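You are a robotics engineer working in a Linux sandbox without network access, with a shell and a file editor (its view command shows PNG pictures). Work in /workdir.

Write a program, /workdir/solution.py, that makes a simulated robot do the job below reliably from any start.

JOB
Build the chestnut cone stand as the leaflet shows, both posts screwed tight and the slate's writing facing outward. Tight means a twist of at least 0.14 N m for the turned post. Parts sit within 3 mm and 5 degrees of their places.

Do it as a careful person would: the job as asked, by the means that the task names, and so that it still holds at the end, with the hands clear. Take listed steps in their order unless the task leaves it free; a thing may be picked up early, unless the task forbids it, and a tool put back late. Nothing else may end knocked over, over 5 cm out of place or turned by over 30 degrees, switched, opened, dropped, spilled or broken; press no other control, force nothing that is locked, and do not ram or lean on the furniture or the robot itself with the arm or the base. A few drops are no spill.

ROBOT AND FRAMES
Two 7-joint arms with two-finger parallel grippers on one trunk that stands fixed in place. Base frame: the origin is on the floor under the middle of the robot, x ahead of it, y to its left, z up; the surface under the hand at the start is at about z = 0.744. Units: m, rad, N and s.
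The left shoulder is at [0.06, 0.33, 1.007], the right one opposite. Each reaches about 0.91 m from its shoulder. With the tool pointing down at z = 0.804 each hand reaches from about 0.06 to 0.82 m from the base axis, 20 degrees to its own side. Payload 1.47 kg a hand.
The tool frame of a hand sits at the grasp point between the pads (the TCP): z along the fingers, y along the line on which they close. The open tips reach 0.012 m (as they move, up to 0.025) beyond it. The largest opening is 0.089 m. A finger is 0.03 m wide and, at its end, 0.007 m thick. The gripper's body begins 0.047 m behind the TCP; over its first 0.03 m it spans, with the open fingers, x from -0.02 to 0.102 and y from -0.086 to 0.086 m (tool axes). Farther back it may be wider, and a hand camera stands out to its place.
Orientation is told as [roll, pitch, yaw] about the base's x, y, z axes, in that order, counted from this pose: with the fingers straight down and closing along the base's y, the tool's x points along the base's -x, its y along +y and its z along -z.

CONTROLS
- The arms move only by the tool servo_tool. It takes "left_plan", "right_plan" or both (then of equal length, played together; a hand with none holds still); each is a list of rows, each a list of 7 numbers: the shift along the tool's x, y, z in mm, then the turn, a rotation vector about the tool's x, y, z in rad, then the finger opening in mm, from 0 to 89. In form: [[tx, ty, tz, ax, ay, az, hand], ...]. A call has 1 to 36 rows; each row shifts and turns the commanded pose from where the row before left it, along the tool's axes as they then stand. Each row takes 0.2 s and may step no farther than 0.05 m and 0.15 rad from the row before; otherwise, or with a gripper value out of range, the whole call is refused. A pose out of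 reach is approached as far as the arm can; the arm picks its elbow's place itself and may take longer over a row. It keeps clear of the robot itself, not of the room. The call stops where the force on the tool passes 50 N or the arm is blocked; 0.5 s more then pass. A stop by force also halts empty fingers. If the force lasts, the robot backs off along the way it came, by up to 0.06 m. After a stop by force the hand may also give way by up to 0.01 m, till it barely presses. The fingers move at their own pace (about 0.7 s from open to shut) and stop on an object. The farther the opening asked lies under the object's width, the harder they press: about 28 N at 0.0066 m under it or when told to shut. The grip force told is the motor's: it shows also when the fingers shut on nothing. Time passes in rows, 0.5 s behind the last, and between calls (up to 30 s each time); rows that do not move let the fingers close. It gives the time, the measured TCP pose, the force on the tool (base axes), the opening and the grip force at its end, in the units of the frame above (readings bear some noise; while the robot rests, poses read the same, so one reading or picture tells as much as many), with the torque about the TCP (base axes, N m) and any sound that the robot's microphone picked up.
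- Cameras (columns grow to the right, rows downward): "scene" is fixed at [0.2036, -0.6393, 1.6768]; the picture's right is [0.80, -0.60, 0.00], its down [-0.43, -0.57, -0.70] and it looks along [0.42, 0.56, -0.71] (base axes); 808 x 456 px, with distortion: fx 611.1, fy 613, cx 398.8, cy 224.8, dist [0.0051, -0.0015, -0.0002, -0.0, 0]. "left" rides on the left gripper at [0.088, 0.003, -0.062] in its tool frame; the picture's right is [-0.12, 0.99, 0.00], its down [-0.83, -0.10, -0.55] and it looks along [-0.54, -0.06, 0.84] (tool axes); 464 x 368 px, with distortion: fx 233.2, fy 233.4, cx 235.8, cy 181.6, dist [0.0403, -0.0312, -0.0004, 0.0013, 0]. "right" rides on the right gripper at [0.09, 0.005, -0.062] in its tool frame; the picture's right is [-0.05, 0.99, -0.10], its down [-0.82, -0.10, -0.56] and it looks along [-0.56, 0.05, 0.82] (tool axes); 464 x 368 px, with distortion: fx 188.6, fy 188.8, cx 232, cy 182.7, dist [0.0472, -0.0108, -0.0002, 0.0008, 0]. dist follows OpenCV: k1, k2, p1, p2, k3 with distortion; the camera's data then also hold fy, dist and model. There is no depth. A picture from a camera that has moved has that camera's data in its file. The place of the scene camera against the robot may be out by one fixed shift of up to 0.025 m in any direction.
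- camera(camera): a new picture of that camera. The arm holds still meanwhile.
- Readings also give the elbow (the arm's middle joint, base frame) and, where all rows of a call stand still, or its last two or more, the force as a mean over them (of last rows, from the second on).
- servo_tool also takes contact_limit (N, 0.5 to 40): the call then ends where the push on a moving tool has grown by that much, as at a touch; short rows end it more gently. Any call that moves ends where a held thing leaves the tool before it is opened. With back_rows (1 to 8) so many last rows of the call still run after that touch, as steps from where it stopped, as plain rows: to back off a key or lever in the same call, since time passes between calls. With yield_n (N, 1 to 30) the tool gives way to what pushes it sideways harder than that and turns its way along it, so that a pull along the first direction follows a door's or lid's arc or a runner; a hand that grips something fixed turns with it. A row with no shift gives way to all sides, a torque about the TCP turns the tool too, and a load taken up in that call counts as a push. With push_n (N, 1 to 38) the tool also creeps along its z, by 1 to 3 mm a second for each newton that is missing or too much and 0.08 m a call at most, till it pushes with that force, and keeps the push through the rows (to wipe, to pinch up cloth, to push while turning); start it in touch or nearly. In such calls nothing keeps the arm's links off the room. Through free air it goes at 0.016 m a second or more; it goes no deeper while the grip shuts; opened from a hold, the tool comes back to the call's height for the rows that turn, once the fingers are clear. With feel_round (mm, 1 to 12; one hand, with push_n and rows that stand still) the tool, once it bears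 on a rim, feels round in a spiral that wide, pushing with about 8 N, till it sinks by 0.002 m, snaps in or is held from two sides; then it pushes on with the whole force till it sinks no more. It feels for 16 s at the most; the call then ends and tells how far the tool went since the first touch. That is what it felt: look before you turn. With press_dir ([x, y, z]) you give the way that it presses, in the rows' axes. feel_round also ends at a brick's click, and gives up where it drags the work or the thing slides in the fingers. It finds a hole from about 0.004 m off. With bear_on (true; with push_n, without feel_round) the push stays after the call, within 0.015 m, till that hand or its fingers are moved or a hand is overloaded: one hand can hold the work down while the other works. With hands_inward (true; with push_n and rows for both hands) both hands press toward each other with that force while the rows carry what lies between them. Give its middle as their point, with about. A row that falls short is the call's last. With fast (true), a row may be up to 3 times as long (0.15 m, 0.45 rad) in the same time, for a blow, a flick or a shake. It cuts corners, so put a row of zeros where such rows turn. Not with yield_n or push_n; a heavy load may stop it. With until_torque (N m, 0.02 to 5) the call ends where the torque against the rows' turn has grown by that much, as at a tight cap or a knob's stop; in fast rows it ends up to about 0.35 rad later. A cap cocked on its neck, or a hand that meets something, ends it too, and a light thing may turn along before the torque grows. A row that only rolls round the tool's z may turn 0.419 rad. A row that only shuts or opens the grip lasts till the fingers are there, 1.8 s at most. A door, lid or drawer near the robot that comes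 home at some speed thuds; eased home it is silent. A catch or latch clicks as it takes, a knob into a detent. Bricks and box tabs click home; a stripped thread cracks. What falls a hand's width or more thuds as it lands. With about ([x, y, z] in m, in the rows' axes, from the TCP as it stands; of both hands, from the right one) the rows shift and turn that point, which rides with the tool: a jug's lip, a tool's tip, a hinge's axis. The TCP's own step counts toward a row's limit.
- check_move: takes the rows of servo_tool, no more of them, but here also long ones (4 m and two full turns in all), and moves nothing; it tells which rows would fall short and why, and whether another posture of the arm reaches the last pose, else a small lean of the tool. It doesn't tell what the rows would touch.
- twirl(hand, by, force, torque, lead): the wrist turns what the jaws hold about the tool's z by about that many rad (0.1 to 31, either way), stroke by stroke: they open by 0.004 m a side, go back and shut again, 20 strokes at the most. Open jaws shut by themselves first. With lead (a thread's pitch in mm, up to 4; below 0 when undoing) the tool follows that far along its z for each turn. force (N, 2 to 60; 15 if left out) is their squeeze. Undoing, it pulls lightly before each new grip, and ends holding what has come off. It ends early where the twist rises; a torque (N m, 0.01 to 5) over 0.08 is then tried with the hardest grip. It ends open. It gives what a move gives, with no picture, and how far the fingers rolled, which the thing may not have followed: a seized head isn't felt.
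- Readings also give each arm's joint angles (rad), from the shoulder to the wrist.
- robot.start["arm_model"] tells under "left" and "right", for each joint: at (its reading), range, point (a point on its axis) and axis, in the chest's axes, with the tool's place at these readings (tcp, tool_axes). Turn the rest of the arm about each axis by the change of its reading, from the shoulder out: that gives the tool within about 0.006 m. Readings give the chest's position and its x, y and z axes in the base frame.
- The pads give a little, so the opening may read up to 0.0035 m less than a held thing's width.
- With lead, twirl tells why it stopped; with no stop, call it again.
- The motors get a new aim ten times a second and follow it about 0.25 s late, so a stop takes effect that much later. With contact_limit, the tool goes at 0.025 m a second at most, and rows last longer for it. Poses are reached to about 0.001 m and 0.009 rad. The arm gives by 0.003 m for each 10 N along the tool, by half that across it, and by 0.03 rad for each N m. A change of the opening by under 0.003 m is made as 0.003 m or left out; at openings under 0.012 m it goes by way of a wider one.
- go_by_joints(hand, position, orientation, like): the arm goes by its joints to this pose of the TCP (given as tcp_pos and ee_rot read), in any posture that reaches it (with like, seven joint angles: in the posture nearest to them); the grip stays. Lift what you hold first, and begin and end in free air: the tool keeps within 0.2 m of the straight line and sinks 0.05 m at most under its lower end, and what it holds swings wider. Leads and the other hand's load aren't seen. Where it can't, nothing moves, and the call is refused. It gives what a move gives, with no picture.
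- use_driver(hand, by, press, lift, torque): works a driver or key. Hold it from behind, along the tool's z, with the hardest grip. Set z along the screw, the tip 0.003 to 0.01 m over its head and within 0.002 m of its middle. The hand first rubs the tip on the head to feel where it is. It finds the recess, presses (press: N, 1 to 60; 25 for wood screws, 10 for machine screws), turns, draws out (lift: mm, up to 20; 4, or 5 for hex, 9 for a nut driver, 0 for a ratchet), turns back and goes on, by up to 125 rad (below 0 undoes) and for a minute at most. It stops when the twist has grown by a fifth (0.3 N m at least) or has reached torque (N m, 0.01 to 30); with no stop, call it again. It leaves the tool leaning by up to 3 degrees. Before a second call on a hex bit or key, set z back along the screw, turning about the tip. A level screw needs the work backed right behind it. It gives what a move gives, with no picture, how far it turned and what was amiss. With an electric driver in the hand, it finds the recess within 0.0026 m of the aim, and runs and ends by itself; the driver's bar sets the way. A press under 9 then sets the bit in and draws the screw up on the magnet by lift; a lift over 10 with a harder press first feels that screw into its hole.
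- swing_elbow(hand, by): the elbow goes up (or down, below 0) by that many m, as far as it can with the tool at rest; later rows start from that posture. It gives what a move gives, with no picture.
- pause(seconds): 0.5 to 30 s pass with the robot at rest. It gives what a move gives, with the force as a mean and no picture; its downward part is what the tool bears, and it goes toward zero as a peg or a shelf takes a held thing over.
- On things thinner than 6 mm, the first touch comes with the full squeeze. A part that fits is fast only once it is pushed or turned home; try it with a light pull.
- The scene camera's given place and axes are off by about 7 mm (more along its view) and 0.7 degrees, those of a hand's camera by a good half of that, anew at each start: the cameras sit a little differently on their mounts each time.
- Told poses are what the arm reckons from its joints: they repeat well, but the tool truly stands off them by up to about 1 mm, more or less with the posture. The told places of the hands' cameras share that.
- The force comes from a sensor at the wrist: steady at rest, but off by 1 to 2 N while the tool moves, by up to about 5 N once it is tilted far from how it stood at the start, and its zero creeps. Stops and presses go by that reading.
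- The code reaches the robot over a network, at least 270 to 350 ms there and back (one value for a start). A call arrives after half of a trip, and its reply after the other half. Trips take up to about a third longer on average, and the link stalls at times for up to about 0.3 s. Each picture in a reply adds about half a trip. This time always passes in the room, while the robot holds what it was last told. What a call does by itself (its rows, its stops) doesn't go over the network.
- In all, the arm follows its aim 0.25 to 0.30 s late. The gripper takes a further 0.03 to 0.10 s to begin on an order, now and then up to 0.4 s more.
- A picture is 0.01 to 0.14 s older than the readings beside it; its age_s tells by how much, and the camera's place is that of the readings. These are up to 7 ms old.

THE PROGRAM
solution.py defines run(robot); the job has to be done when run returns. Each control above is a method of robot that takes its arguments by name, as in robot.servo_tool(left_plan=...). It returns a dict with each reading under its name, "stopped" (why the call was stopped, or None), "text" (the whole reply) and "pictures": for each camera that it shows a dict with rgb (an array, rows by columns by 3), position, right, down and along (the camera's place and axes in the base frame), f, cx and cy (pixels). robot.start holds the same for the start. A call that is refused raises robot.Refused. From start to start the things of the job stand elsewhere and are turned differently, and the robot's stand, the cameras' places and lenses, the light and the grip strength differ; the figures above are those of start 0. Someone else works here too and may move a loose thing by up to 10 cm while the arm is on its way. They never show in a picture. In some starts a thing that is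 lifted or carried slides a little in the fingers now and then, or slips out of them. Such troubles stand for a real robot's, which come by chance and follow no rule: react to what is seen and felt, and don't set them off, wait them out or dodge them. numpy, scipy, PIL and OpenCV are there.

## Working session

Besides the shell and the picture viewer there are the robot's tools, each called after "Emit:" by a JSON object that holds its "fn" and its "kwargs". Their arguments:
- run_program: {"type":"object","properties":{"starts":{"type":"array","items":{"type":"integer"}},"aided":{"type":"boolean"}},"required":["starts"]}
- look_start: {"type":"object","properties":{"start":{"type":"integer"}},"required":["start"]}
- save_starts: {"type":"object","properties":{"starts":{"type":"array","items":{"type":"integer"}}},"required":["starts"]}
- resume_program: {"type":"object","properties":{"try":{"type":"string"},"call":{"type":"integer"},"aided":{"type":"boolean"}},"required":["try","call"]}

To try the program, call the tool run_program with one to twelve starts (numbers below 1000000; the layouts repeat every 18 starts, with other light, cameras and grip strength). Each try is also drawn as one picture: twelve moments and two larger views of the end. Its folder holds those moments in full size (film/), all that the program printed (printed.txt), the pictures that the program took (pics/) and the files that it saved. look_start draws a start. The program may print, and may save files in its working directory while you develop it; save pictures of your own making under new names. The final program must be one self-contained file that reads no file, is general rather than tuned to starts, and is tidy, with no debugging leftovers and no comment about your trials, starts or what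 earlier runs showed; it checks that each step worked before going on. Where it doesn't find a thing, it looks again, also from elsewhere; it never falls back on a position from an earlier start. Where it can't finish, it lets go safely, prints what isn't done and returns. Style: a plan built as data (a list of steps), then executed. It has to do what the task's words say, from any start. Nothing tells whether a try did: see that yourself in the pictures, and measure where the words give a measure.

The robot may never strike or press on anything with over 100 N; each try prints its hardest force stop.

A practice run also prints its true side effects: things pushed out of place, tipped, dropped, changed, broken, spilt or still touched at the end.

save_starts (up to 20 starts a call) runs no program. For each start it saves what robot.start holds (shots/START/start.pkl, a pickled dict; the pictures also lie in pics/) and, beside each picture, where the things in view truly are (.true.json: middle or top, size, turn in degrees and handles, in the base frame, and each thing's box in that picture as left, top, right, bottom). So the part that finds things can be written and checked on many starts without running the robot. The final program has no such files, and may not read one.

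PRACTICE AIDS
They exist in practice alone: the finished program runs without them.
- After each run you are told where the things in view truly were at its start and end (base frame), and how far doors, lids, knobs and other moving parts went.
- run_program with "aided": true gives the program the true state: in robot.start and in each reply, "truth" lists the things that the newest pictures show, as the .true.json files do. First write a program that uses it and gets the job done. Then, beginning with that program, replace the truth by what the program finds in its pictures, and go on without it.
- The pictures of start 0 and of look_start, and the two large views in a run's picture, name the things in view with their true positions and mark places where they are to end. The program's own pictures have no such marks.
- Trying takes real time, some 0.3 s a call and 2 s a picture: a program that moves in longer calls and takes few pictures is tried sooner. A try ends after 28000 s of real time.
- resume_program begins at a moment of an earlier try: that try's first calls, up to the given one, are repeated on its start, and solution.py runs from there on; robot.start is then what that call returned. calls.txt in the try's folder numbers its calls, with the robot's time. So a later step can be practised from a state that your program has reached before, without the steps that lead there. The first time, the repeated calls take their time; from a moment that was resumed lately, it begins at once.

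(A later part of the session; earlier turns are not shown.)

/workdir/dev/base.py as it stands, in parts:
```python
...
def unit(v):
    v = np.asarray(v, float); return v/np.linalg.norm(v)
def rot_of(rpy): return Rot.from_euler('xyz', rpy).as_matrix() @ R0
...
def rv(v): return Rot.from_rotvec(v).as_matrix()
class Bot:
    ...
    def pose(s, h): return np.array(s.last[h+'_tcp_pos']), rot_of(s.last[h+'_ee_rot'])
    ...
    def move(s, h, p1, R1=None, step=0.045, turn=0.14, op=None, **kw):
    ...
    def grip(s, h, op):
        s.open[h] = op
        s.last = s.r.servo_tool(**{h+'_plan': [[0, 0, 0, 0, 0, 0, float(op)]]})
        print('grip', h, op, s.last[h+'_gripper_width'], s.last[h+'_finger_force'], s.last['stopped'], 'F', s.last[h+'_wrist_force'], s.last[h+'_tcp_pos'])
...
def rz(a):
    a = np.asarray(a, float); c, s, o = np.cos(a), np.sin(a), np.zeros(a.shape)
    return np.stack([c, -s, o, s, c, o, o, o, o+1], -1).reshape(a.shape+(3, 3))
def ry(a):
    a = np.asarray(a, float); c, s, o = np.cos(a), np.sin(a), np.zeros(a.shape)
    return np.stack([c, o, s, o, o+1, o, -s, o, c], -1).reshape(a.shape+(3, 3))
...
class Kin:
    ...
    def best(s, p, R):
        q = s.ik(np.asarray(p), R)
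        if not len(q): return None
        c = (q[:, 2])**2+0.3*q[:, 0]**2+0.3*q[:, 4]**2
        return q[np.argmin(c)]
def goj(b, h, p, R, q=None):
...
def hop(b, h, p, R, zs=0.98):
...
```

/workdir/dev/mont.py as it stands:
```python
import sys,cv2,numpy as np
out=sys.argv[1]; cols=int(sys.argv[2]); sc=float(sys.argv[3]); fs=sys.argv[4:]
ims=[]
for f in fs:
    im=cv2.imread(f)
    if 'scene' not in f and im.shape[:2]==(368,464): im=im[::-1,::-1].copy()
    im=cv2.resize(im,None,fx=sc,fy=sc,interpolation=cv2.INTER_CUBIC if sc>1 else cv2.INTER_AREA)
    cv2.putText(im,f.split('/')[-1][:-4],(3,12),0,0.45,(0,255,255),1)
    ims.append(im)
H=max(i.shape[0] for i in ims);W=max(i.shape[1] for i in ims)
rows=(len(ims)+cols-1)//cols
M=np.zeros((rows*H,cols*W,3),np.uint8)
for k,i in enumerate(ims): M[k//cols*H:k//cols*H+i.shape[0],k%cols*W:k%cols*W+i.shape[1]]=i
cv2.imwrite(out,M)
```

View /workdir/pics/a.png

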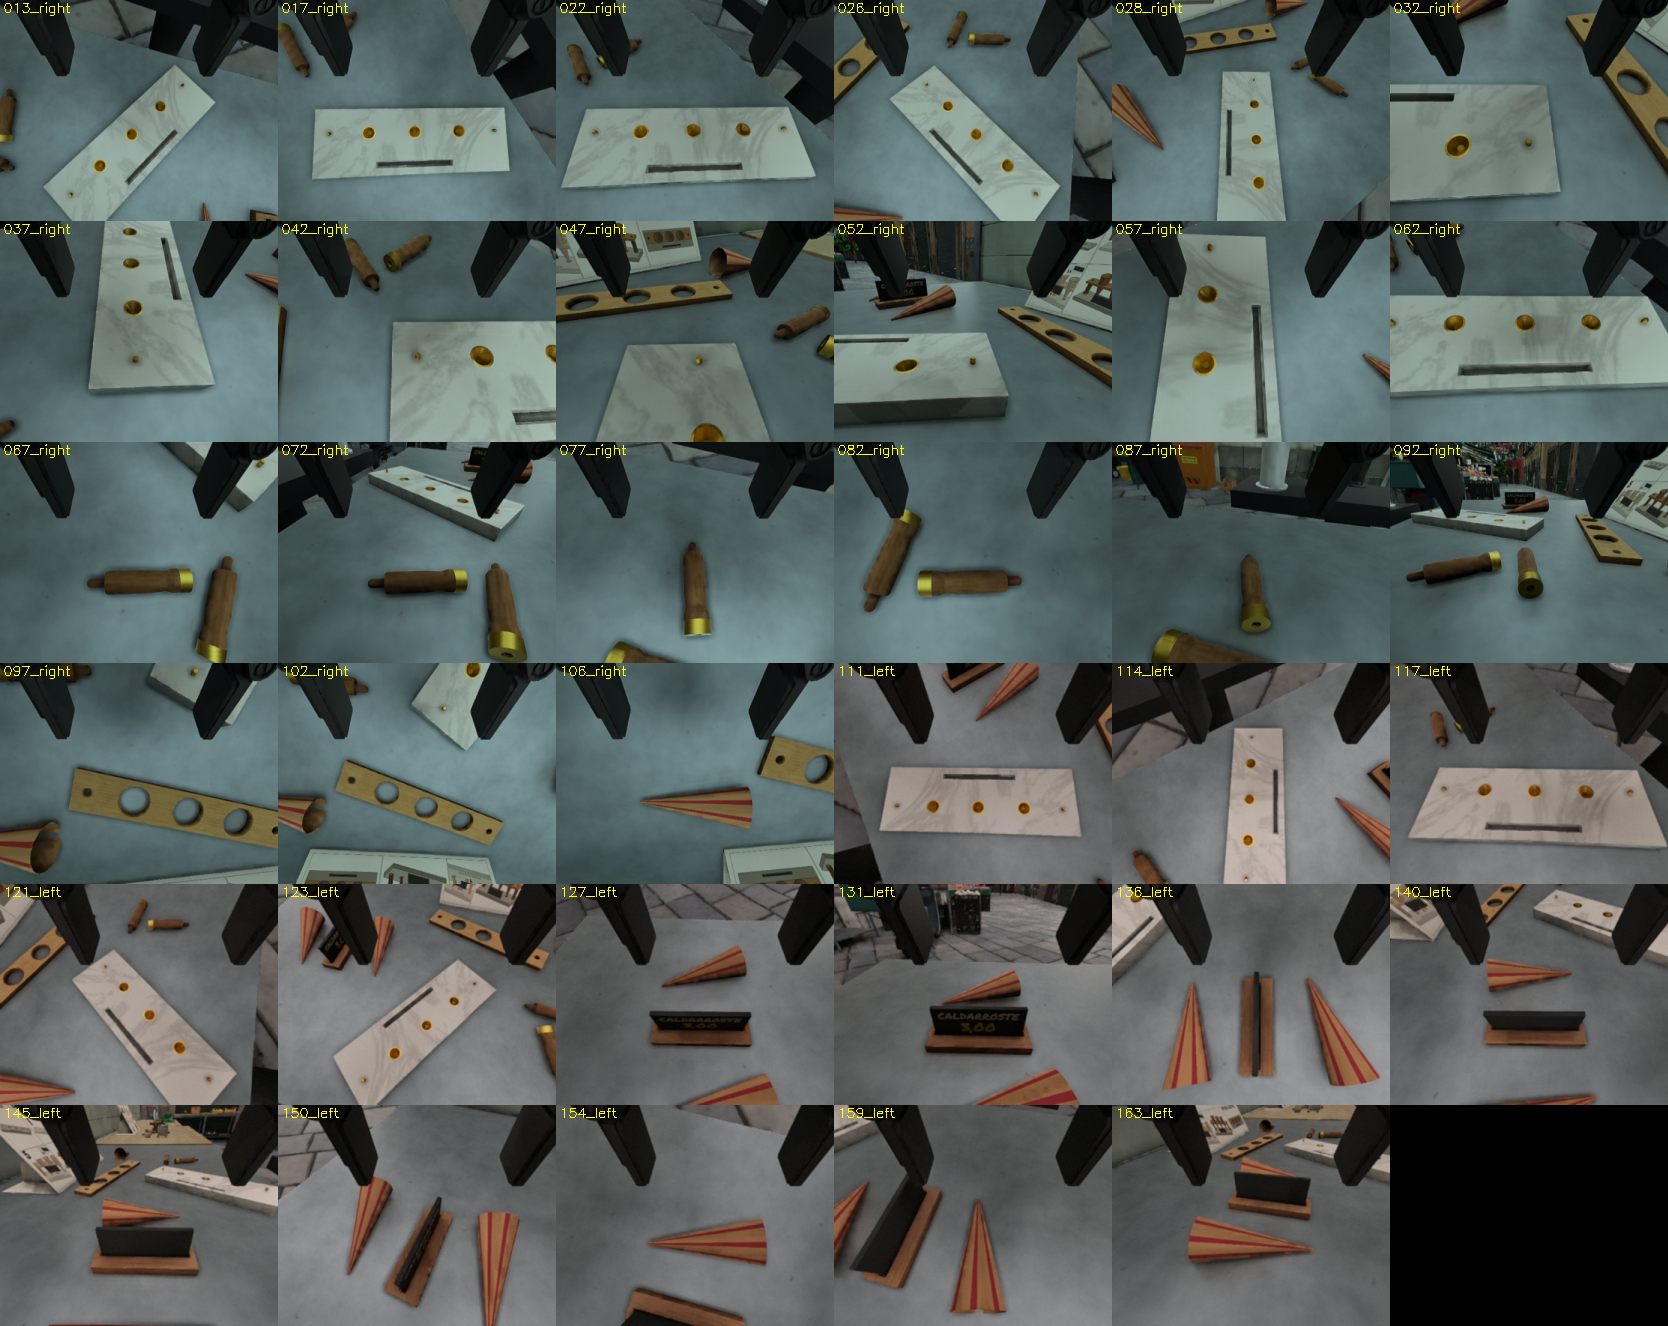

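```bash
cd /workdir/runs/005_start16/pics; python3 -c "
import cv2,numpy as np
def c(f,x,y,w=200,h=100,s=4):
    im=cv2.imread(f)[::-1,::-1][y:y+h,x:x+w]; im=(255*(im/255.)**0.7).astype(np.uint8)
    return cv2.resize(im,None,fx=s,fy=s,interpolation=cv2.INTER_CUBIC)
cv2.imwrite('/workdir/pics/a.png',np.vstack([np.hstack([c('067_right.png',135,180),c('052_right.png',150,205,100,50,8)]),np.hstack([c('087_right.png',140,220),c('062_right.png',80,170)])]))
"
```

```text
(no output)
```

View /workdir/pics/a.png

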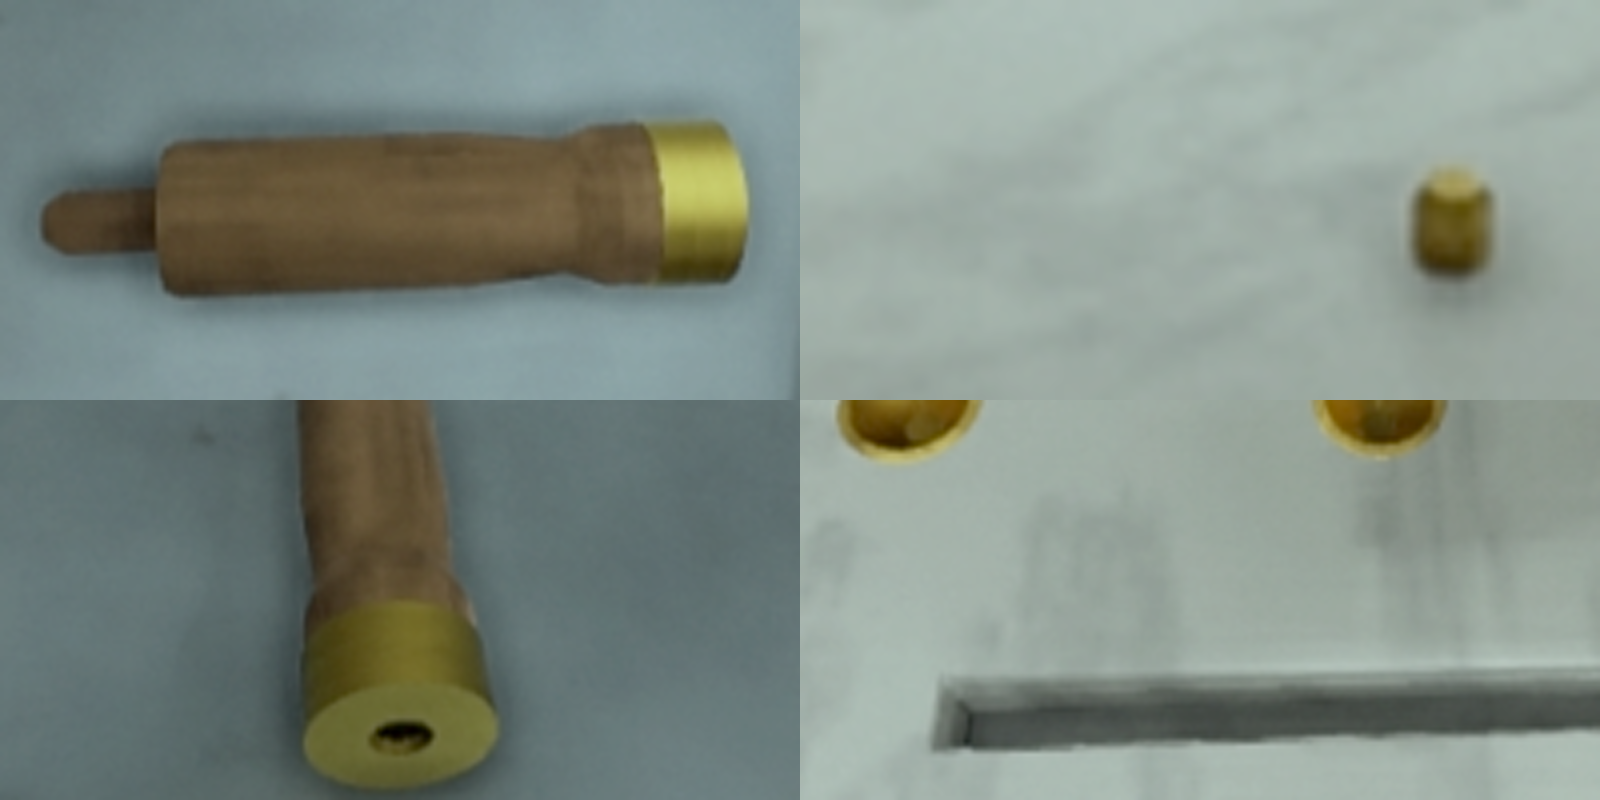

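```bash
cd /workdir/dev; cat > geo.py <<'EOF'
import json,glob,cv2,numpy as np,pickle
from base import *
from scipy.optimize import least_squares
np.set_printoptions(precision=2,suppress=True,linewidth=200)
class V:
    def __init__(s,f):
        j=json.load(open(f[:-4]+'.json')); s.name=f.split('/')[-1][:-4]; s.h=s.name.split('_')[1]
        s.rgb=cv2.imread(f)[...,::-1].copy(); s.img=cv2.GaussianBlur(s.rgb.astype(np.float32),(0,0),0.6)
        s.p=np.array(j['position']); C=np.c_[j['right'],j['down'],j['along']]; u,_,vt=np.linalg.svd(C); s.C=u@vt
        s.f=np.array([j['f'],j['fy']]); s.c=np.array([j['cx'],j['cy']]); s.d=j['dist']
    def proj(s,P,m):
        X=((P-s.p)@s.C-m[:3]*1e-3)@rv(m[3:6]*1e-3); x=X[:,:2]/X[:,2:]; r2=(x*x).sum(1,keepdims=True); k1,k2,p1,p2,k3=s.d
        r2=np.minimum(r2,3)
        xy=x[:,:1]*x[:,1:]
        x=x*(1+k1*r2+k2*r2*r2)+np.c_[2*p1*xy+p2*(r2+2*x[:,:1]**2),p1*(r2+2*x[:,1:]**2)+2*p2*xy]
        if len(m)>6: x=x*(1+m[6]*1e-3)+m[7:9]/s.f
        return x*s.f+s.c,X[:,2]
def seg(a,b,n,n1,n2):
    a,b=np.array(a,float),np.array(b,float); t=(np.arange(n)[:,None]+.5)/n
    return np.c_[a+(b-a)*t,np.tile(np.r_[unit(b-a),n1,n2],(n,1))]
def rect(cx,cy,L,W,z,n=(30,10),sg=1):
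    Z=[0,0,1]
    return np.r_[seg([cx-L/2,cy-W/2,z],[cx+L/2,cy-W/2,z],n[0],Z,[0,-sg,0]),seg([cx-L/2,cy+W/2,z],[cx+L/2,cy+W/2,z],n[0],Z,[0,sg,0]),seg([cx-L/2,cy-W/2,z],[cx-L/2,cy+W/2,z],n[1],Z,[-sg,0,0]),seg([cx+L/2,cy-W/2,z],[cx+L/2,cy+W/2,z],n[1],Z,[sg,0,0])]
def low(r):
    r=r.copy(); r[:,6:9]=r[:,9:12]; return r
def ring(cx,cy,r,z,n=24):
    a=np.arange(n)*2*np.pi/n; c,s_,o=np.cos(a),np.sin(a),np.zeros(n)
    return np.c_[cx+r*c,cy+r*s_,o+z,-s_,c,o,o,o,o+1,c,s_,o]
def measure(v,uv,nn,R):
    t=np.arange(-R-1,R+1.01,0.25); 
    X=(uv[:,None]+nn[:,None]*t[None,:,None]).astype(np.float32)
    pr=cv2.remap(v.img,X[...,0],X[...,1],cv2.INTER_CUBIC)
    g=np.linalg.norm(pr[:,4:]-pr[:,:-4],axis=2); g=cv2.GaussianBlur(g,(7,1),1.5); t=t[2:-2]
    k=np.argmax(g*np.exp(-.5*(t/R)**2),1)
    return t[k],g[np.arange(len(k)),k]
def fit(views,model,par,free,mounts,freem,Rs=(8,5,3,2,2),out=None):
    hs=sorted(mounts) if freem else []; nm=len(mounts['left'])
    def un(x):
        p=dict(par); p.update(zip(free,x)); m=dict(mounts)
        for i,h in enumerate(hs): m[h]=x[len(free)+nm*i:len(free)+nm*i+nm]
        return p,m
    x=np.r_[[par[k] for k in free],np.ravel([mounts[h] for h in hs])]
    for R in Rs:
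        p,m=un(x); obs=[]
        for v in views:
            M=model(p,v.p); P=M[:,:3]; uv,z=v.proj(P,m[v.h]); t=v.proj(P+M[:,3:6]*1e-4,m[v.h])[0]-uv
            nn=np.c_[t[:,1],-t[:,0]]/np.linalg.norm(t,axis=1)[:,None]; e=v.p-P; e/=np.linalg.norm(e,axis=1)[:,None]
            ok=(z>.05)&(uv[:,0]>6)&(uv[:,0]<458)&(uv[:,1]>6)&(uv[:,1]<228)&(np.maximum((e*M[:,6:9]).sum(1),(e*M[:,9:]).sum(1))>0.15)
            i=np.nonzero(ok)[0]
            if not len(i): continue
            d,g=measure(v,uv[i],nn[i],R); k=g>6
            obs.append((v,i[k],uv[i[k]]+nn[i[k]]*d[k,None],nn[i[k]]))
        def res(x):
            p,m=un(x)
            return np.concatenate([((v.proj(model(p,v.p)[i,:3],m[v.h])[0]-u)*n).sum(1) for v,i,u,n in obs])
        r=least_squares(res,x,loss='cauchy',f_scale=max(0.4,R/5),max_nfev=12,x_scale='jac'); x=r.x
    p,m=un(x); print({k:round(float(p[k]),2) for k in free},m if freem else '','med res %.2f'%np.median(abs(r.fun)))
    if out:
        ims=[]
        for v,i,u,n in obs[:6]:
            im=cv2.resize(v.rgb[...,::-1],None,fx=4,fy=4,interpolation=cv2.INTER_CUBIC); q=v.proj(model(p,v.p)[i,:3],m[v.h])[0]*4+1.5
            for a in q: cv2.circle(im,tuple(np.round(a).astype(int)),1,(255,255,0),-1)
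            c=np.clip(q.mean(0).astype(int),[300,200],[1556,1272]); ims.append(im[c[1]-200:c[1]+200,c[0]-300:c[0]+300])
        while len(ims)<6: ims.append(ims[0]*0)
        cv2.imwrite(out,np.vstack([np.hstack(ims[:3]),np.hstack(ims[3:])]))
    return p,m,obs
def world(M,t,R):
    M=M.copy(); M[:,:3]=(M[:,:3]@R.T+t)*1e-3
    for k in (3,6,9): M[:,k:k+3]=M[:,k:k+3]@R.T
    return M
def foot(p,cam):
    M=np.r_[rect(0,0,p['L'],p['W'],0),low(rect(0,0,p['L'],p['W'],-p['H'])),np.vstack([ring(k*p['pitch'],p['cy'],p['cr'],p['cz']) for k in(-1,0,1)]),rect(0,p['sy'],p['sl'],p['sw'],0,(20,2))]
    return world(M,np.array([p['x'],p['y'],p['z']]),rz(np.radians(p['yaw'])))
def limb(prof,cam,ns):
    out=[]
    for (h0,r0),(h1,r1),n in zip(prof[:-1],prof[1:],ns):
        if not n: continue
        t=(np.arange(n)+.5)/n; h=h0+(h1-h0)*t; r=r0+(r1-r0)*t; k=(r1-r0)/(h1-h0)
        da=np.arccos(np.clip((r+k*(cam[2]-h))/np.hypot(*cam[:2]),-1,1))
        for sg in (1,-1):
            a=np.arctan2(cam[1],cam[0])+sg*da; P=np.c_[r*np.cos(a),r*np.sin(a),h]; e=cam-P; e/=np.linalg.norm(e,axis=1)[:,None]
            out.append(np.c_[P,k*np.cos(a),k*np.sin(a),np.ones(n),e,e])
    return np.vstack(out)
D='../runs/005_start16/pics/'
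def vs(ns): return [V(glob.glob(D+'%03d_*.png'%n)[0]) for n in ns]
if __name__=='__main__':
    views=vs([5,8,11,13,17,22,26,28,32,37,42,47,52,57,62,111,114,117,121,123])
    par=dict(x=561,y=-6,z=773,yaw=153,L=351,W=119,H=25,pitch=80,cy=15,cr=11,cz=0,sy=-40,sl=136,sw=10)
    p,m,o=fit(views,foot,par,list(par),dict(left=np.zeros(6),right=np.zeros(6)),True,Rs=(10,8,5,3,2,2),out='../pics/a.png')
    pickle.dump((p,m),open('geo.pkl','wb'))
    for v,i,u,n in o:
        r=((v.proj(foot(p,v.p)[i,:3],m[v.h])[0]-u)*n).sum(1); k=abs(r)<1.5
        print(v.name,np.linalg.lstsq(n[k],r[k],rcond=None)[0],'%.2f'%np.median(abs(r)),end='; ')
    print()
    fit(views,foot,p,list(par),{h:np.r_[m[h],0,0,0] for h in m},True,Rs=(2,2))
EOF
time python3 geo.py
```

```text
{'x': 561.9, 'y': -5.09, 'z': 773.58, 'yaw': 152.76, 'L': 350.39, 'W': 118.59, 'H': 25.25, 'pitch': 82.59, 'cy': 15.62, 'cr': 9.96, 'cz': 0.51, 'sy': -41.57, 'sl': 138.06, 'sw': 10.07} {'left': array([ 0.88,  2.27,  1.39, -6.15, -2.8 ,  0.11]), 'right': array([ 3.43, -0.49, -4.37, -5.49, -6.36,  3.57])} med res 0.24
005_right [-0.01  0.14] 0.03; 008_right [ 0.02 -0.13] 0.01; 011_right [ 0.13 -0.16] 0.24; 013_right [0.12 0.15] 0.24; 017_right [0.03 0.04] 0.01; 022_right [-0.23 -0.27] 0.25; 026_right [-0.05 -0.04] 0.01; 028_right [-0.09 -0.01] 0.01; 032_right [0.21 0.3 ] 0.25; 037_right [ 0.23 -0.  ] 0.24; 042_right [-0.26  0.09] 0.26; 047_right [-0.16 -0.1 ] 0.23; 052_right [-0.27  0.01] 0.25; 057_right [-0.12  0.15] 0.26; 062_right [-0.07 -0.39] 0.50; 111_left [-0.21 -0.09] 0.24; 114_left [ 0.02 -0.28] 0.13; 117_left [-0.05 -0.1 ] 0.24; 121_left [0.07 0.1 ] 0.01; 123_left [0.03 0.12] 0.24; 
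{'x': 561.87, 'y': -5.08, 'z': 773.59, 'yaw': 152.75, 'L': 350.45, 'W': 118.63, 'H': 25.17, 'pitch': 82.61, 'cy': 15.61, 'cr': 9.95, 'cz': 0.53, 'sy': -41.58, 'sl': 138.13, 'sw': 10.12} {'left': array([ 0.17,  2.35,  1.09, -5.46, -3.35,  0.37,  1.15, -0.75, -0.11]), 'right': array([ 3.33, -0.5 , -4.31, -3.46, -8.97,  3.45, -0.42, -0.85, -0.58])} med res 0.23
real	0m22.285s
user	0m25.832s
sys	0m0.274s
```

View /workdir/pics/a.png

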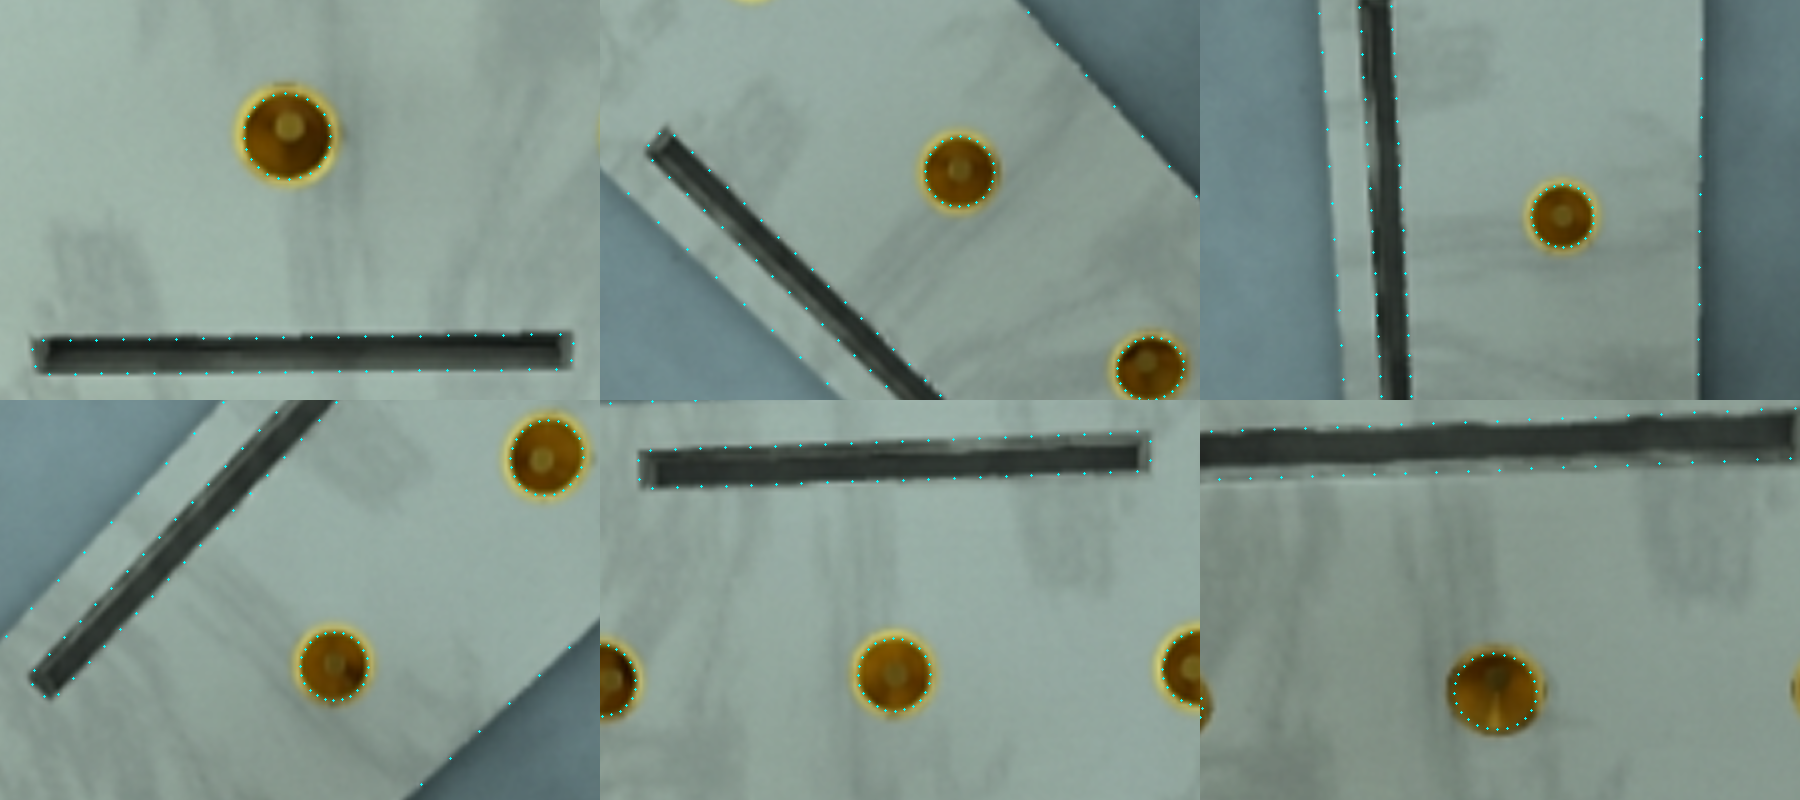

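```bash
cd /workdir/dev; python3 - <<'EOF'
import re
s=open('geo.py').read()
s=s.replace("    return t[k],g[np.arange(len(k)),k]","    k=np.clip(k,2,len(t)-3); a=np.arange(len(k))\n    for _ in range(6): k=np.clip(k+np.argmax(np.c_[g[a,k-1],g[a,k],g[a,k+1]],1)-1,1,len(t)-2)\n    return t[k]+.25*np.clip(.5*(g[a,k-1]-g[a,k+1])/(g[a,k-1]+g[a,k+1]-2*g[a,k]-1e-6),-1,1),g[a,k]")
open('geo.py','w').write(s)
EOF
cat > geo2.py <<'EOF'
from geo import *
F,m=pickle.load(open('geo.pkl','rb')); S=1.032
def rev(prof,ns,rings,t,R,cam):
    c=R.T@(cam*1e3-t)/S; M=[limb(prof,c,ns)]
    for h,r,sg in rings:
        g=ring(0,0,r,h); g[:,6:9]*=sg; M.append(g)
    M=np.vstack(M); M[:,:3]*=S
    return world(M,t,R)
def stud(p,cam):
    R=rz(np.radians(F['yaw'])); t=np.array([F['x'],F['y'],F['z']])
    return np.vstack([rev([(0,p['r']),(6,p['r'])],[5],[(0,p['r'],0)],t+R@np.array([k*p['sx'],p['sy'],0])*S,R,cam) for k in(-1,1)])
fit(vs([8,22,32,37,42,47,52,57,62,117]),stud,dict(r=3.3,sx=148,sy=15),['r','sx','sy'],m,False,Rs=(6,4,2,2))
def post(p,cam):
    R=rz(np.radians(p['yaw']))@ry(np.radians(p['tilt']))
    prof=[(0,p['r0']),(p['hb'],p['r0']),(p['hb']+.01,p['r1']),(19,p['r1']),(27,p['r2']),(42,p['r3']),(p['hs']-3,p['r3']),(p['hs']+6,p['rp']),(p['hs']+14,p['rp'])]
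    return rev(prof,[5,0,3,3,5,14,0,4],[(0,p['r0'],-1),(p['hb'],p['r0'],0),(p['hs']-.5,p['r3']-.7,0)],np.array([p['x'],p['y'],p['z']])-R[:,2]*51.5*S,R,cam)
par=dict(x=594,y=-266,z=761,yaw=-160,tilt=90.8,r0=13,hb=12,r1=12.5,r2=11,r3=12,hs=85,rp=5)
fit(vs([67,72,77,82,87,92]),post,par,list(par),m,False,out='../pics/a1.png')
def rail(p,cam):
    M=np.r_[rect(0,0,p['L'],p['W'],0),low(rect(0,0,p['L'],p['W'],-p['H'])),np.vstack([ring(k*p['pitch'],0,p['r'],0) for k in(-1,0,1)]+[ring(k*p['px'],0,p['pr'],0,12) for k in(-1,1)])]
    M[:,:3]*=S
    return world(M,np.array([p['x'],p['y'],p['z']]),rz(np.radians(p['yaw'])))
par=dict(x=867,y=-76,z=760.6,yaw=-103,L=330,W=58,H=12,pitch=80,r=21,px=145,pr=6.5)
fit(vs([97,102,106,52]),rail,par,[k for k in par if k!='z'],m,False,out='../pics/a2.png')
def cone(p,cam):
    R=rz(np.radians(p['yaw']-90))@ry(np.radians(p['tilt']))
    return rev([(0,p['r0']),(p['L'],p['r1'])],[30],[(p['L'],p['r1'],1),(0,p['r0'],-1)],np.array([p['x'],p['y'],p['z']])-R[:,2]*80*S,R,cam)
par=dict(x=674,y=400,z=764,yaw=112,tilt=80,r0=1.5,r1=29,L=160)
fit(vs([154,159,163,136,140]),cone,par,list(par),m,False,out='../pics/a3.png')
def slate(p,cam):
    M=[rect(0,0,p['L'],p['T'],p['top']),low(rect(0,0,p['hl'],p['hw'],0)),low(rect(0,0,p['hl'],p['hw'],p['hh']))]
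    M+=[seg([a*p['L']/2,b*p['T']/2,25],[a*p['L']/2,b*p['T']/2,p['top']],8,[0,b,0],[0,b,0]) for a in(-1,1) for b in (-1,1)]
    M=np.vstack(M);M[:,:3]*=S
    return world(M,np.array([p['x'],p['y'],748.6]),rz(np.radians(p['yaw'])))
par=dict(x=691,y=290,yaw=7,L=130,T=7,top=66,hl=150,hw=50,hh=16)
fit(vs([127,131,136,140,145,150]),slate,par,list(par),m,False,out='../pics/a4.png')
cv2.imwrite('../pics/a.png',cv2.resize(np.vstack([cv2.imread(f'../pics/a{k}.png')[:400] for k in (1,2,3,4)]),None,fx=.75,fy=.75,interpolation=cv2.INTER_AREA))
EOF
time python3 geo2.py
```

```text
{'r': 2.88, 'sx': 145.08, 'sy': 15.12}  med res 0.24
{'x': 594.04, 'y': -265.51, 'z': 760.66, 'yaw': -159.8, 'tilt': 91.03, 'r0': 12.71, 'hb': 12.17, 'r1': 12.32, 'r2': 10.61, 'r3': 11.88, 'hs': 85.58, 'rp': 4.88}  med res 0.24
{'x': 867.11, 'y': -75.65, 'yaw': -103.48, 'L': 329.62, 'W': 57.66, 'H': 11.81, 'pitch': 80.01, 'r': 22.81, 'px': 144.91, 'pr': 6.64}  med res 0.17
{'x': 673.97, 'y': 398.76, 'z': 765.42, 'yaw': 110.39, 'tilt': 79.41, 'r0': 0.52, 'r1': 25.77, 'L': 160.69}  med res 0.46
{'x': 691.2, 'y': 290.45, 'yaw': 7.1, 'L': 129.17, 'T': 6.54, 'top': 63.92, 'hl': 7276599.46, 'hw': 50.02, 'hh': 5.21}  med res 0.36
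real	0m7.308s
user	0m7.330s
sys	0m0.251s
```

View /workdir/pics/a.png

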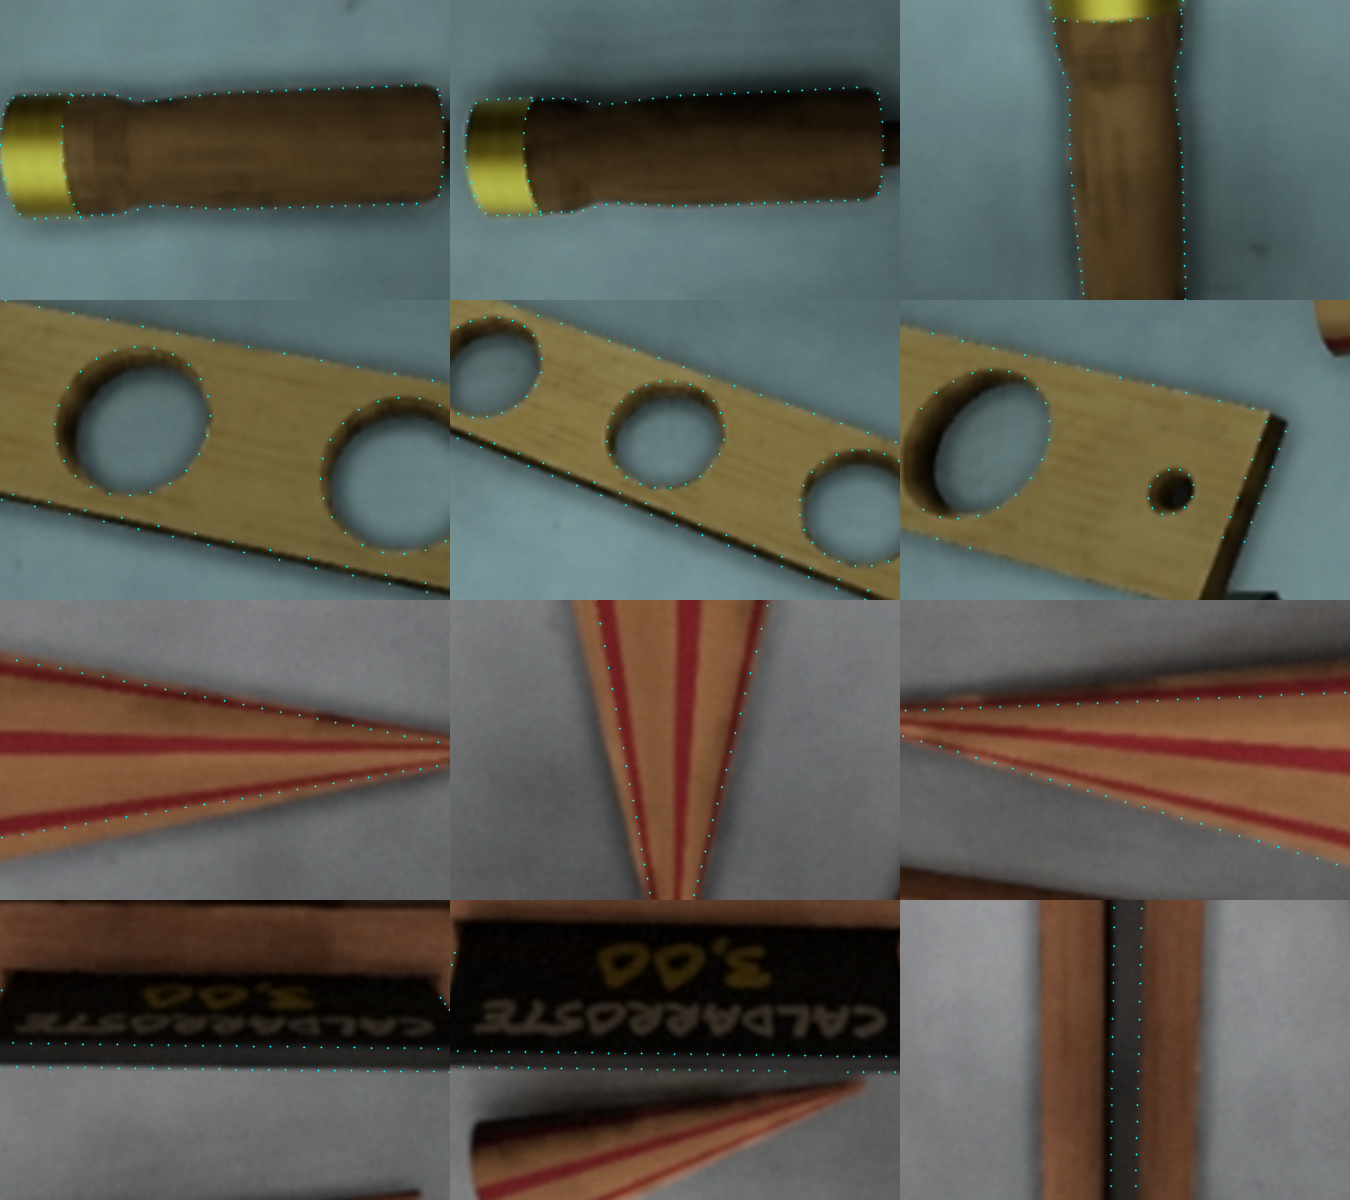

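```bash
cd /workdir; cat dev/base.py > solution.py; cat >> solution.py <<'EOF'
def run(robot):
    np.set_printoptions(precision=4,suppress=True,linewidth=200)
    b = Bot(robot); S=1.032; Z=0.7484
    def say(r):
        b.last=r
        print('   >',r['clock'],r[h+'_tcp_pos'],r[h+'_ee_rot'],'F',r[h+'_wrist_force'],'T',r[h+'_torque'],'w',r[h+'_gripper_width'],'q7',r[h+'_joint angles'][6],r['stopped'],[l for l in r['text'].split('\n') if not l.startswith(('left_','right_','chest','clock'))])
    def tr(n='post'):
        print('   truth',[(t['centre'],t['yaw'],t['tilt']) for t in robot.camera(camera=h)['truth'] if n in t['name'] or 'foot' in t['name']])
    goj(b,'left',[0.35,0.5,1.05],rot_of([0,0,2.0]))
    h='right'
    c=np.array([.59404,-.26551,.7612]); a=rz(np.radians(-159.8))[:,0]
    al=np.radians(50); z=np.array([0,0,-1])*np.cos(al)-a*np.sin(al); x=-a*np.cos(al)+np.array([0,0,1])*np.sin(al)
    R=np.c_[x,np.cross(z,x),z]
    g=c+a*0.004; g[2]=Z+0.002+0.015*np.sin(al)
    p=g-z*0.0253
    hop(b,h,p-z*0.06,R); b.grip(h,45); b.move(h,p,R,step=0.02); b.grip(h,10)
    p,R=b.pose(h); bot=R.T@(c-a*0.0515*S-p); ax=R.T@(a*np.cos(0.015)-np.array([0,0,0.015]))
    b.move(h,p+[0,0,0.15],R); tr()
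    R1=Rot.align_vectors([[0,0,1]],[R@ax])[0].as_matrix()@R; R1=rz(1.2)@R1
    sp=np.array([0.47,-0.25,Z])
    hop(b,h,sp-R1@bot+[0,0,0.03],R1); tr()
    say(b.move(h,sp-R1@bot+[0,0,-0.004],R1,step=0.003,contact_limit=3))
    b.grip(h,50); b.move(h,b.pose(h)[0]-R1[:,2]*0.06); tr()
    Rd=rot_of([0,0,np.pi]); G=0.085*S+0.002
    hop(b,h,sp+[0,0,0.15],Rd); tr()
    b.move(h,sp+[0,0,G],Rd,step=0.02); b.grip(h,10); b.move(h,sp+[0,0,0.2],Rd); tr()
    st=np.array([.4218,.0496,.7733])
    goj(b,h,st+[0,0,0.18],Rd); b.move(h,st+[0,0,G+0.025],Rd); tr()
    say(b.move(h,st+[0,0,G-0.002],Rd,step=0.002,contact_limit=3)); tr()
    say(robot.twirl(hand=h,by=3.0,force=15,lead=1.0,torque=0.2)); tr()
    for i in range(3):
        say(robot.twirl(hand=h,by=12.0,force=15,lead=1.0,torque=0.2)); tr()
EOF
```

```text
(no output)
```

Emit:
{"fn": "run_program", "kwargs": {"starts": [16], "aided": true}}

```text
start 16: the program ran to its end; ended at 69 s after 38 calls; force stops 0; side effects: none; picture: runs/006_start16/film.png
truly, at the start (base frame, m): marble foot middle [0.561, -0.006, 0.764], turned 153.0 degrees; holed rail middle [0.867, -0.076, 0.754], turned -103.0 degrees; paper cone middle [0.712, 0.183, 0.764], turned 107.0 degrees; paper cone middle [0.9, -0.354, 0.764], turned 180.0 degrees; paper cone middle [0.674, 0.4, 0.764], turned 112.0 degrees; price slate middle [0.691, 0.29, 0.785], turned 7.0 degrees; turned post middle [0.682, -0.26, 0.761], turned 90.0 degrees; turned post middle [0.594, -0.266, 0.761], turned -160.0 degrees; slate holder middle [0.691, 0.29, 0.756], turned -173.0 degrees
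truly, at the end (base frame, m): marble foot middle [0.561, -0.006, 0.764], turned 153.0 degrees; holed rail middle [0.867, -0.076, 0.754], turned -103.0 degrees; paper cone middle [0.712, 0.183, 0.764], turned 107.0 degrees; paper cone middle [0.9, -0.354, 0.764], turned 180.0 degrees; paper cone middle [0.674, 0.4, 0.764], turned 112.0 degrees; price slate middle [0.691, 0.29, 0.785], turned 7.0 degrees; turned post middle [0.682, -0.26, 0.761], turned 90.0 degrees; turned post middle [0.435, -0.291, 0.761], turned 133.0 degrees; slate holder middle [0.691, 0.29, 0.756], turned -173.0 degrees
F [0.0, -0.1, 0.0] [0.4695, -0.25, 0.8386]
move right [ 0.47   -0.25    0.9484] err mm [ 0.6  0.1 -0.1] rad [ 0.002  0.002 -0.   ] stopped in row 3 (right hand): the held thing left the tool; the commanded pose is now the measured one F [-0.4, 0.2, 0.2] w 0.0095 0.0 clk 46.7 real 1.5 []
   truth [([0.561, -0.006, 0.764], 153.0, 0), ([0.682, -0.26, 0.761], 90.0, 91), ([0.437, -0.293, 0.762], 130.0, 89)]
move right [0.4218 0.0496 0.888 ] err mm [-0.5  0.6  0.5] rad [0.002 0.002 0.004] None F [-0.2, 0.0, -0.4] w 0.0095 0.1 clk 51.8 real 1.6 []
   truth [([0.561, -0.006, 0.764], 153.0, 0), ([0.682, -0.26, 0.761], 90.0, 91), ([0.435, -0.291, 0.761], 133.0, 90)]
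move right [0.4218 0.0496 0.861 ] err mm [-0.8  0.6 -0.8] rad [-0.004  0.    -0.004] None F [0.0, 0.0, -0.1] w 0.0095 0.1 clk 56.0 real 2.7 []
   > 56.0 [0.421, 0.0502, 0.8602] [0.004, 0.0, 3.138] F [0.0, 0.0, -0.1] T [0.0, 0.0, 0.0] w 0.0095 q7 0.897 None ["right joints allow a turn about the tool's z of: [2.269, -4.538]"]
   truth [([0.561, -0.006, 0.764], 153.0, 0), ([0.682, -0.26, 0.761], 90.0, 91), ([0.435, -0.291, 0.761], 133.0, 90)]
   > 59.5 [0.4211, 0.0503, 0.8606] [0.004, 0.0, 3.138] F [0.0, 0.0, 0.0] T [0.0, 0.0, 0.0] w 0.0 q7 0.897 the jaws are shut, and hold nothing ['fingers rolled: 0.0', 'strokes: 0', 'stopped: the jaws are shut, and hold nothing']
   truth [([0.561, -0.006, 0.764], 153.0, 0), ([0.682, -0.26, 0.761], 90.0, 91), ([0.435, -0.291, 0.761], 133.0, 90)]
   > 62.3 [0.4211, 0.0503, 0.8606] [0.004, 0.0, 3.138] F [0.0, 0.0, -0.1] T [0.0, 0.01, 0.0] w 0.0 q7 0.897 the jaws are shut, and hold nothing ['fingers rolled: 0.0', 'strokes: 0', 'stopped: the jaws are shut, and hold nothing']
   truth [([0.561, -0.006, 0.764], 153.0, 0), ([0.682, -0.26, 0.761], 90.0, 91), ([0.435, -0.291, 0.761], 133.0, 90)]
   > 65.2 [0.4211, 0.0503, 0.8606] [0.004, 0.0, 3.138] F [-0.1, -0.2, 0.1] T [0.02, 0.0, 0.0] w 0.0 q7 0.897 the jaws are shut, and hold nothing ['fingers rolled: 0.0', 'strokes: 0', 'stopped: the jaws are shut, and hold nothing']
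   truth [([0.561, -0.006, 0.764], 153.0, 0), ([0.682, -0.26, 0.761], 90.0, 91), ([0.435, -0.291, 0.761], 133.0, 90)]
   > 68.0 [0.4211, 0.0503, 0.8606] [0.004, 0.0, 3.138] F [0.0, -0.1, 0.0] T [0.01, 0.0, 0.0] w 0.0 q7 0.897 the jaws are shut, and hold nothing ['fingers rolled: 0.0', 'strokes: 0', 'stopped: the jaws are shut, and hold nothing']
   truth [([0.561, -0.006, 0.764], 153.0, 0), ([0.682, -0.26, 0.761], 90.0, 91), ([0.435, -0.291, 0.761], 133.0, 90)]
```

```bash
cd /workdir/runs/006_start16; head -17 printed.txt | cut -c1-330; python3 /workdir/dev/mont.py /workdir/pics/a.png 4 0.8 $(ls pics/*.png | grep -v 000_ | head -4)
```

```text
grip right 45 0.0447 0.0 None F [0.1, -0.4, 0.3] [0.5294, -0.2898, 0.8166]
move right [ 0.5721 -0.2736  0.7782] err mm [-0.4  0.6 -0.7] rad [0.002 0.    0.002] None F [0.0, -0.1, 0.4] w 0.0447 0.0 clk 12.1 real 1.3 []
grip right 10 0.024 28.2 None F [-0.2, -0.2, 0.3] [0.5716, -0.2731, 0.7778]
move right [ 0.5716 -0.2731  0.9278] err mm [-0.4 -0.1  0.4] rad [-0.002  0.002  0.   ] None F [-0.1, -0.1, -0.5] w 0.024 28.1 clk 15.1 real 2.0 []
   truth [([0.561, -0.006, 0.764], 153.0, 0), ([0.682, -0.26, 0.761], 90.0, 91), ([0.594, -0.266, 0.912], 180.0, 91)]
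refused it found no way there; nothing moved
refused it found no way there; nothing moved
refused it found no way there; nothing moved
   truth [([0.561, -0.006, 0.764], 153.0, 0), ([0.682, -0.26, 0.761], 90.0, 91), ([0.594, -0.266, 0.911], -179.0, 91)]
move right [ 0.4697 -0.2322  0.821 ] err mm [ 5.3 -1.4  4.8] rad [ 0.036 -0.028 -0.024] stopped in row 16 (right hand): the force on the tool changed by as much as was asked; the commanded pose now lies on the row's line, as far along as the tool got F [0.2, 0.3, -0.9] w 0.024 27.5 clk 29.3 real 4.7 []
   > 29.3 [0.475, -0.2336, 0.8258] [0.033, -0.675, -1.635] F [0.2, 0.3, -0.9] T [-0.01, 0.04, 0.01] w 0.024 q7 1.728 stopped in row 16 (right hand): the force on the tool changed by as much as was asked; the commanded pose now lies on the row's line, as far along as the tool got ["right joints allow a turn about the tool's z of:
grip right 50 0.0495 0.1 None F [0.4, 0.2, -0.2] [0.4751, -0.2339, 0.826]
move right [ 0.4759 -0.1947  0.8714] err mm [-0.9  0.2 -0.1] rad [-0.    -0.002  0.001] None F [0.2, 0.3, 0.0] w 0.0495 0.0 clk 31.8 real 1.3 []
   truth [([0.561, -0.006, 0.764], 153.0, 0), ([0.682, -0.26, 0.761], 90.0, 91), ([0.476, -0.248, 0.801], 88.0, 0)]
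   truth [([0.561, -0.006, 0.764], 153.0, 0), ([0.682, -0.26, 0.761], 90.0, 91), ([0.476, -0.248, 0.801], 88.0, 0)]
move right [ 0.47   -0.25    0.8381] err mm [-0.3 -0.2  0.3] rad [-0.003 -0.004 -0.   ] None F [0.1, 0.2, -0.2] w 0.0495 0.0 clk 43.7 real 1.2 []
grip right 10 0.0245 28.2 None F [0.0, -0.1, 0.0] [0.4695, -0.25, 0.8386]
```

View /workdir/pics/a.png

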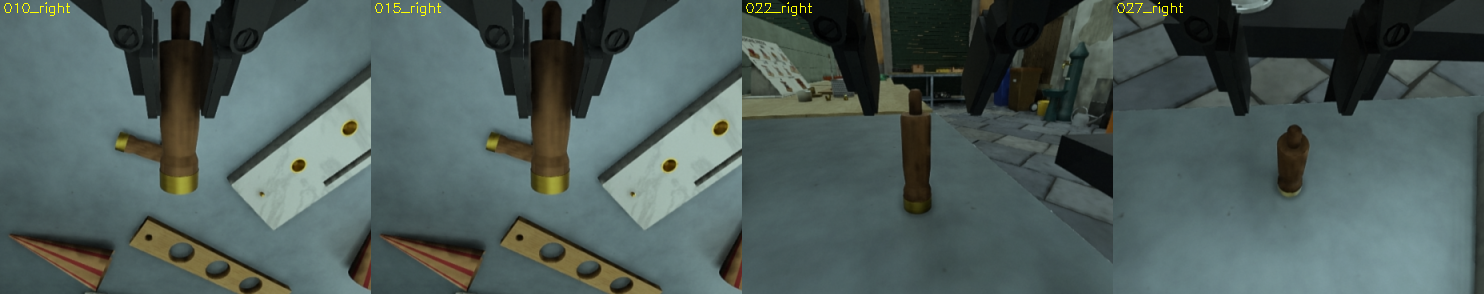

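```bash
cd /workdir; head -30 runs/006_start16/calls.txt | tr '\n' ';'; cat >> dev/base.py <<'EOF'
def helpers(b,robot,h):
    def say(r):
        b.last=r
        print('   >',r['clock'],r[h+'_tcp_pos'],r[h+'_ee_rot'],'F',r[h+'_wrist_force'],'T',r[h+'_torque'],'w',r[h+'_gripper_width'],'q7',r[h+'_joint angles'][6],r['stopped'],[l for l in r['text'].split('\n') if not l.startswith(('left','right','chest','clock','stopped'))])
    def tr(n='post'):
        print('   truth',[(t['centre'],t['yaw'],t['tilt']) for t in robot.camera(camera=h)['truth'] if n in t['name'] or 'foot' in t['name']])
    return say,tr
np.set_printoptions(precision=3,suppress=True,linewidth=200)
EOF
cat dev/base.py > solution.py; cat >> solution.py <<'EOF'
def run(robot):
    b = Bot(robot); h='right'; say,tr=helpers(b,robot,h); k=Kin(h); b.open[h]=10
    print(list(robot.start))
    p,R=b.pose(h); q=np.array(b.last[h+'_joint angles']); print(p,q,k.best(p+[0,0,.05],R))
    print(goj(b,h,p+[0,0,.02],R,q), b.last[h+'_joint angles'])
    b.move(h,p+[0,0,.1],R); p,R=b.pose(h); q=np.array(b.last[h+'_joint angles'])
    print(goj(b,h,p+[0,0,.02],R,q), b.last[h+'_joint angles'])
    b.move(h,p+[0.1,0,0],R); p,R=b.pose(h); q=np.array(b.last[h+'_joint angles'])
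    print(goj(b,h,p+[0,0,.02],R,q), b.last[h+'_joint angles'])
    b.move(h,p+[-0.1,0,0],rot_of([0,0,np.pi])); p,R=b.pose(h); q=np.array(b.last[h+'_joint angles'])
    print(goj(b,h,p+[0,0,.02],R,q), b.last[h+'_joint angles'])
    print(goj(b,h,[0.47,-0.23,0.98],rot_of([0,-0.67,-1.6])), b.last[h+'_joint angles'])
    print(goj(b,h,[0.47,-0.23,0.86],rot_of([0,-0.67,-1.6])), b.last[h+'_joint angles'])
EOF
```

```text
1 2.7 s go_by_joints;2 5.5 s go_by_joints;3 9.2 s go_by_joints;4 10.7 s servo_tool;5 12.1 s servo_tool;6 13.4 s servo_tool;7 15.1 s servo_tool;8 15.4 s camera;9 17.0 s camera;10 25.2 s servo_tool;11 29.3 s servo_tool;12 30.6 s servo_tool;13 31.8 s servo_tool;14 32.2 s camera;15 38.1 s go_by_joints;16 40.2 s go_by_joints;17 41.5 s go_by_joints;18 41.9 s camera;19 43.7 s servo_tool;20 45.2 s servo_tool;21 46.7 s servo_tool;22 47.0 s camera;23 49.8 s go_by_joints;24 51.8 s servo_tool;25 52.2 s camera;26 56.0 s servo_tool;27 56.3 s camera;28 59.5 s twirl;29 59.8 s camera;30 62.3 s twirl;
```

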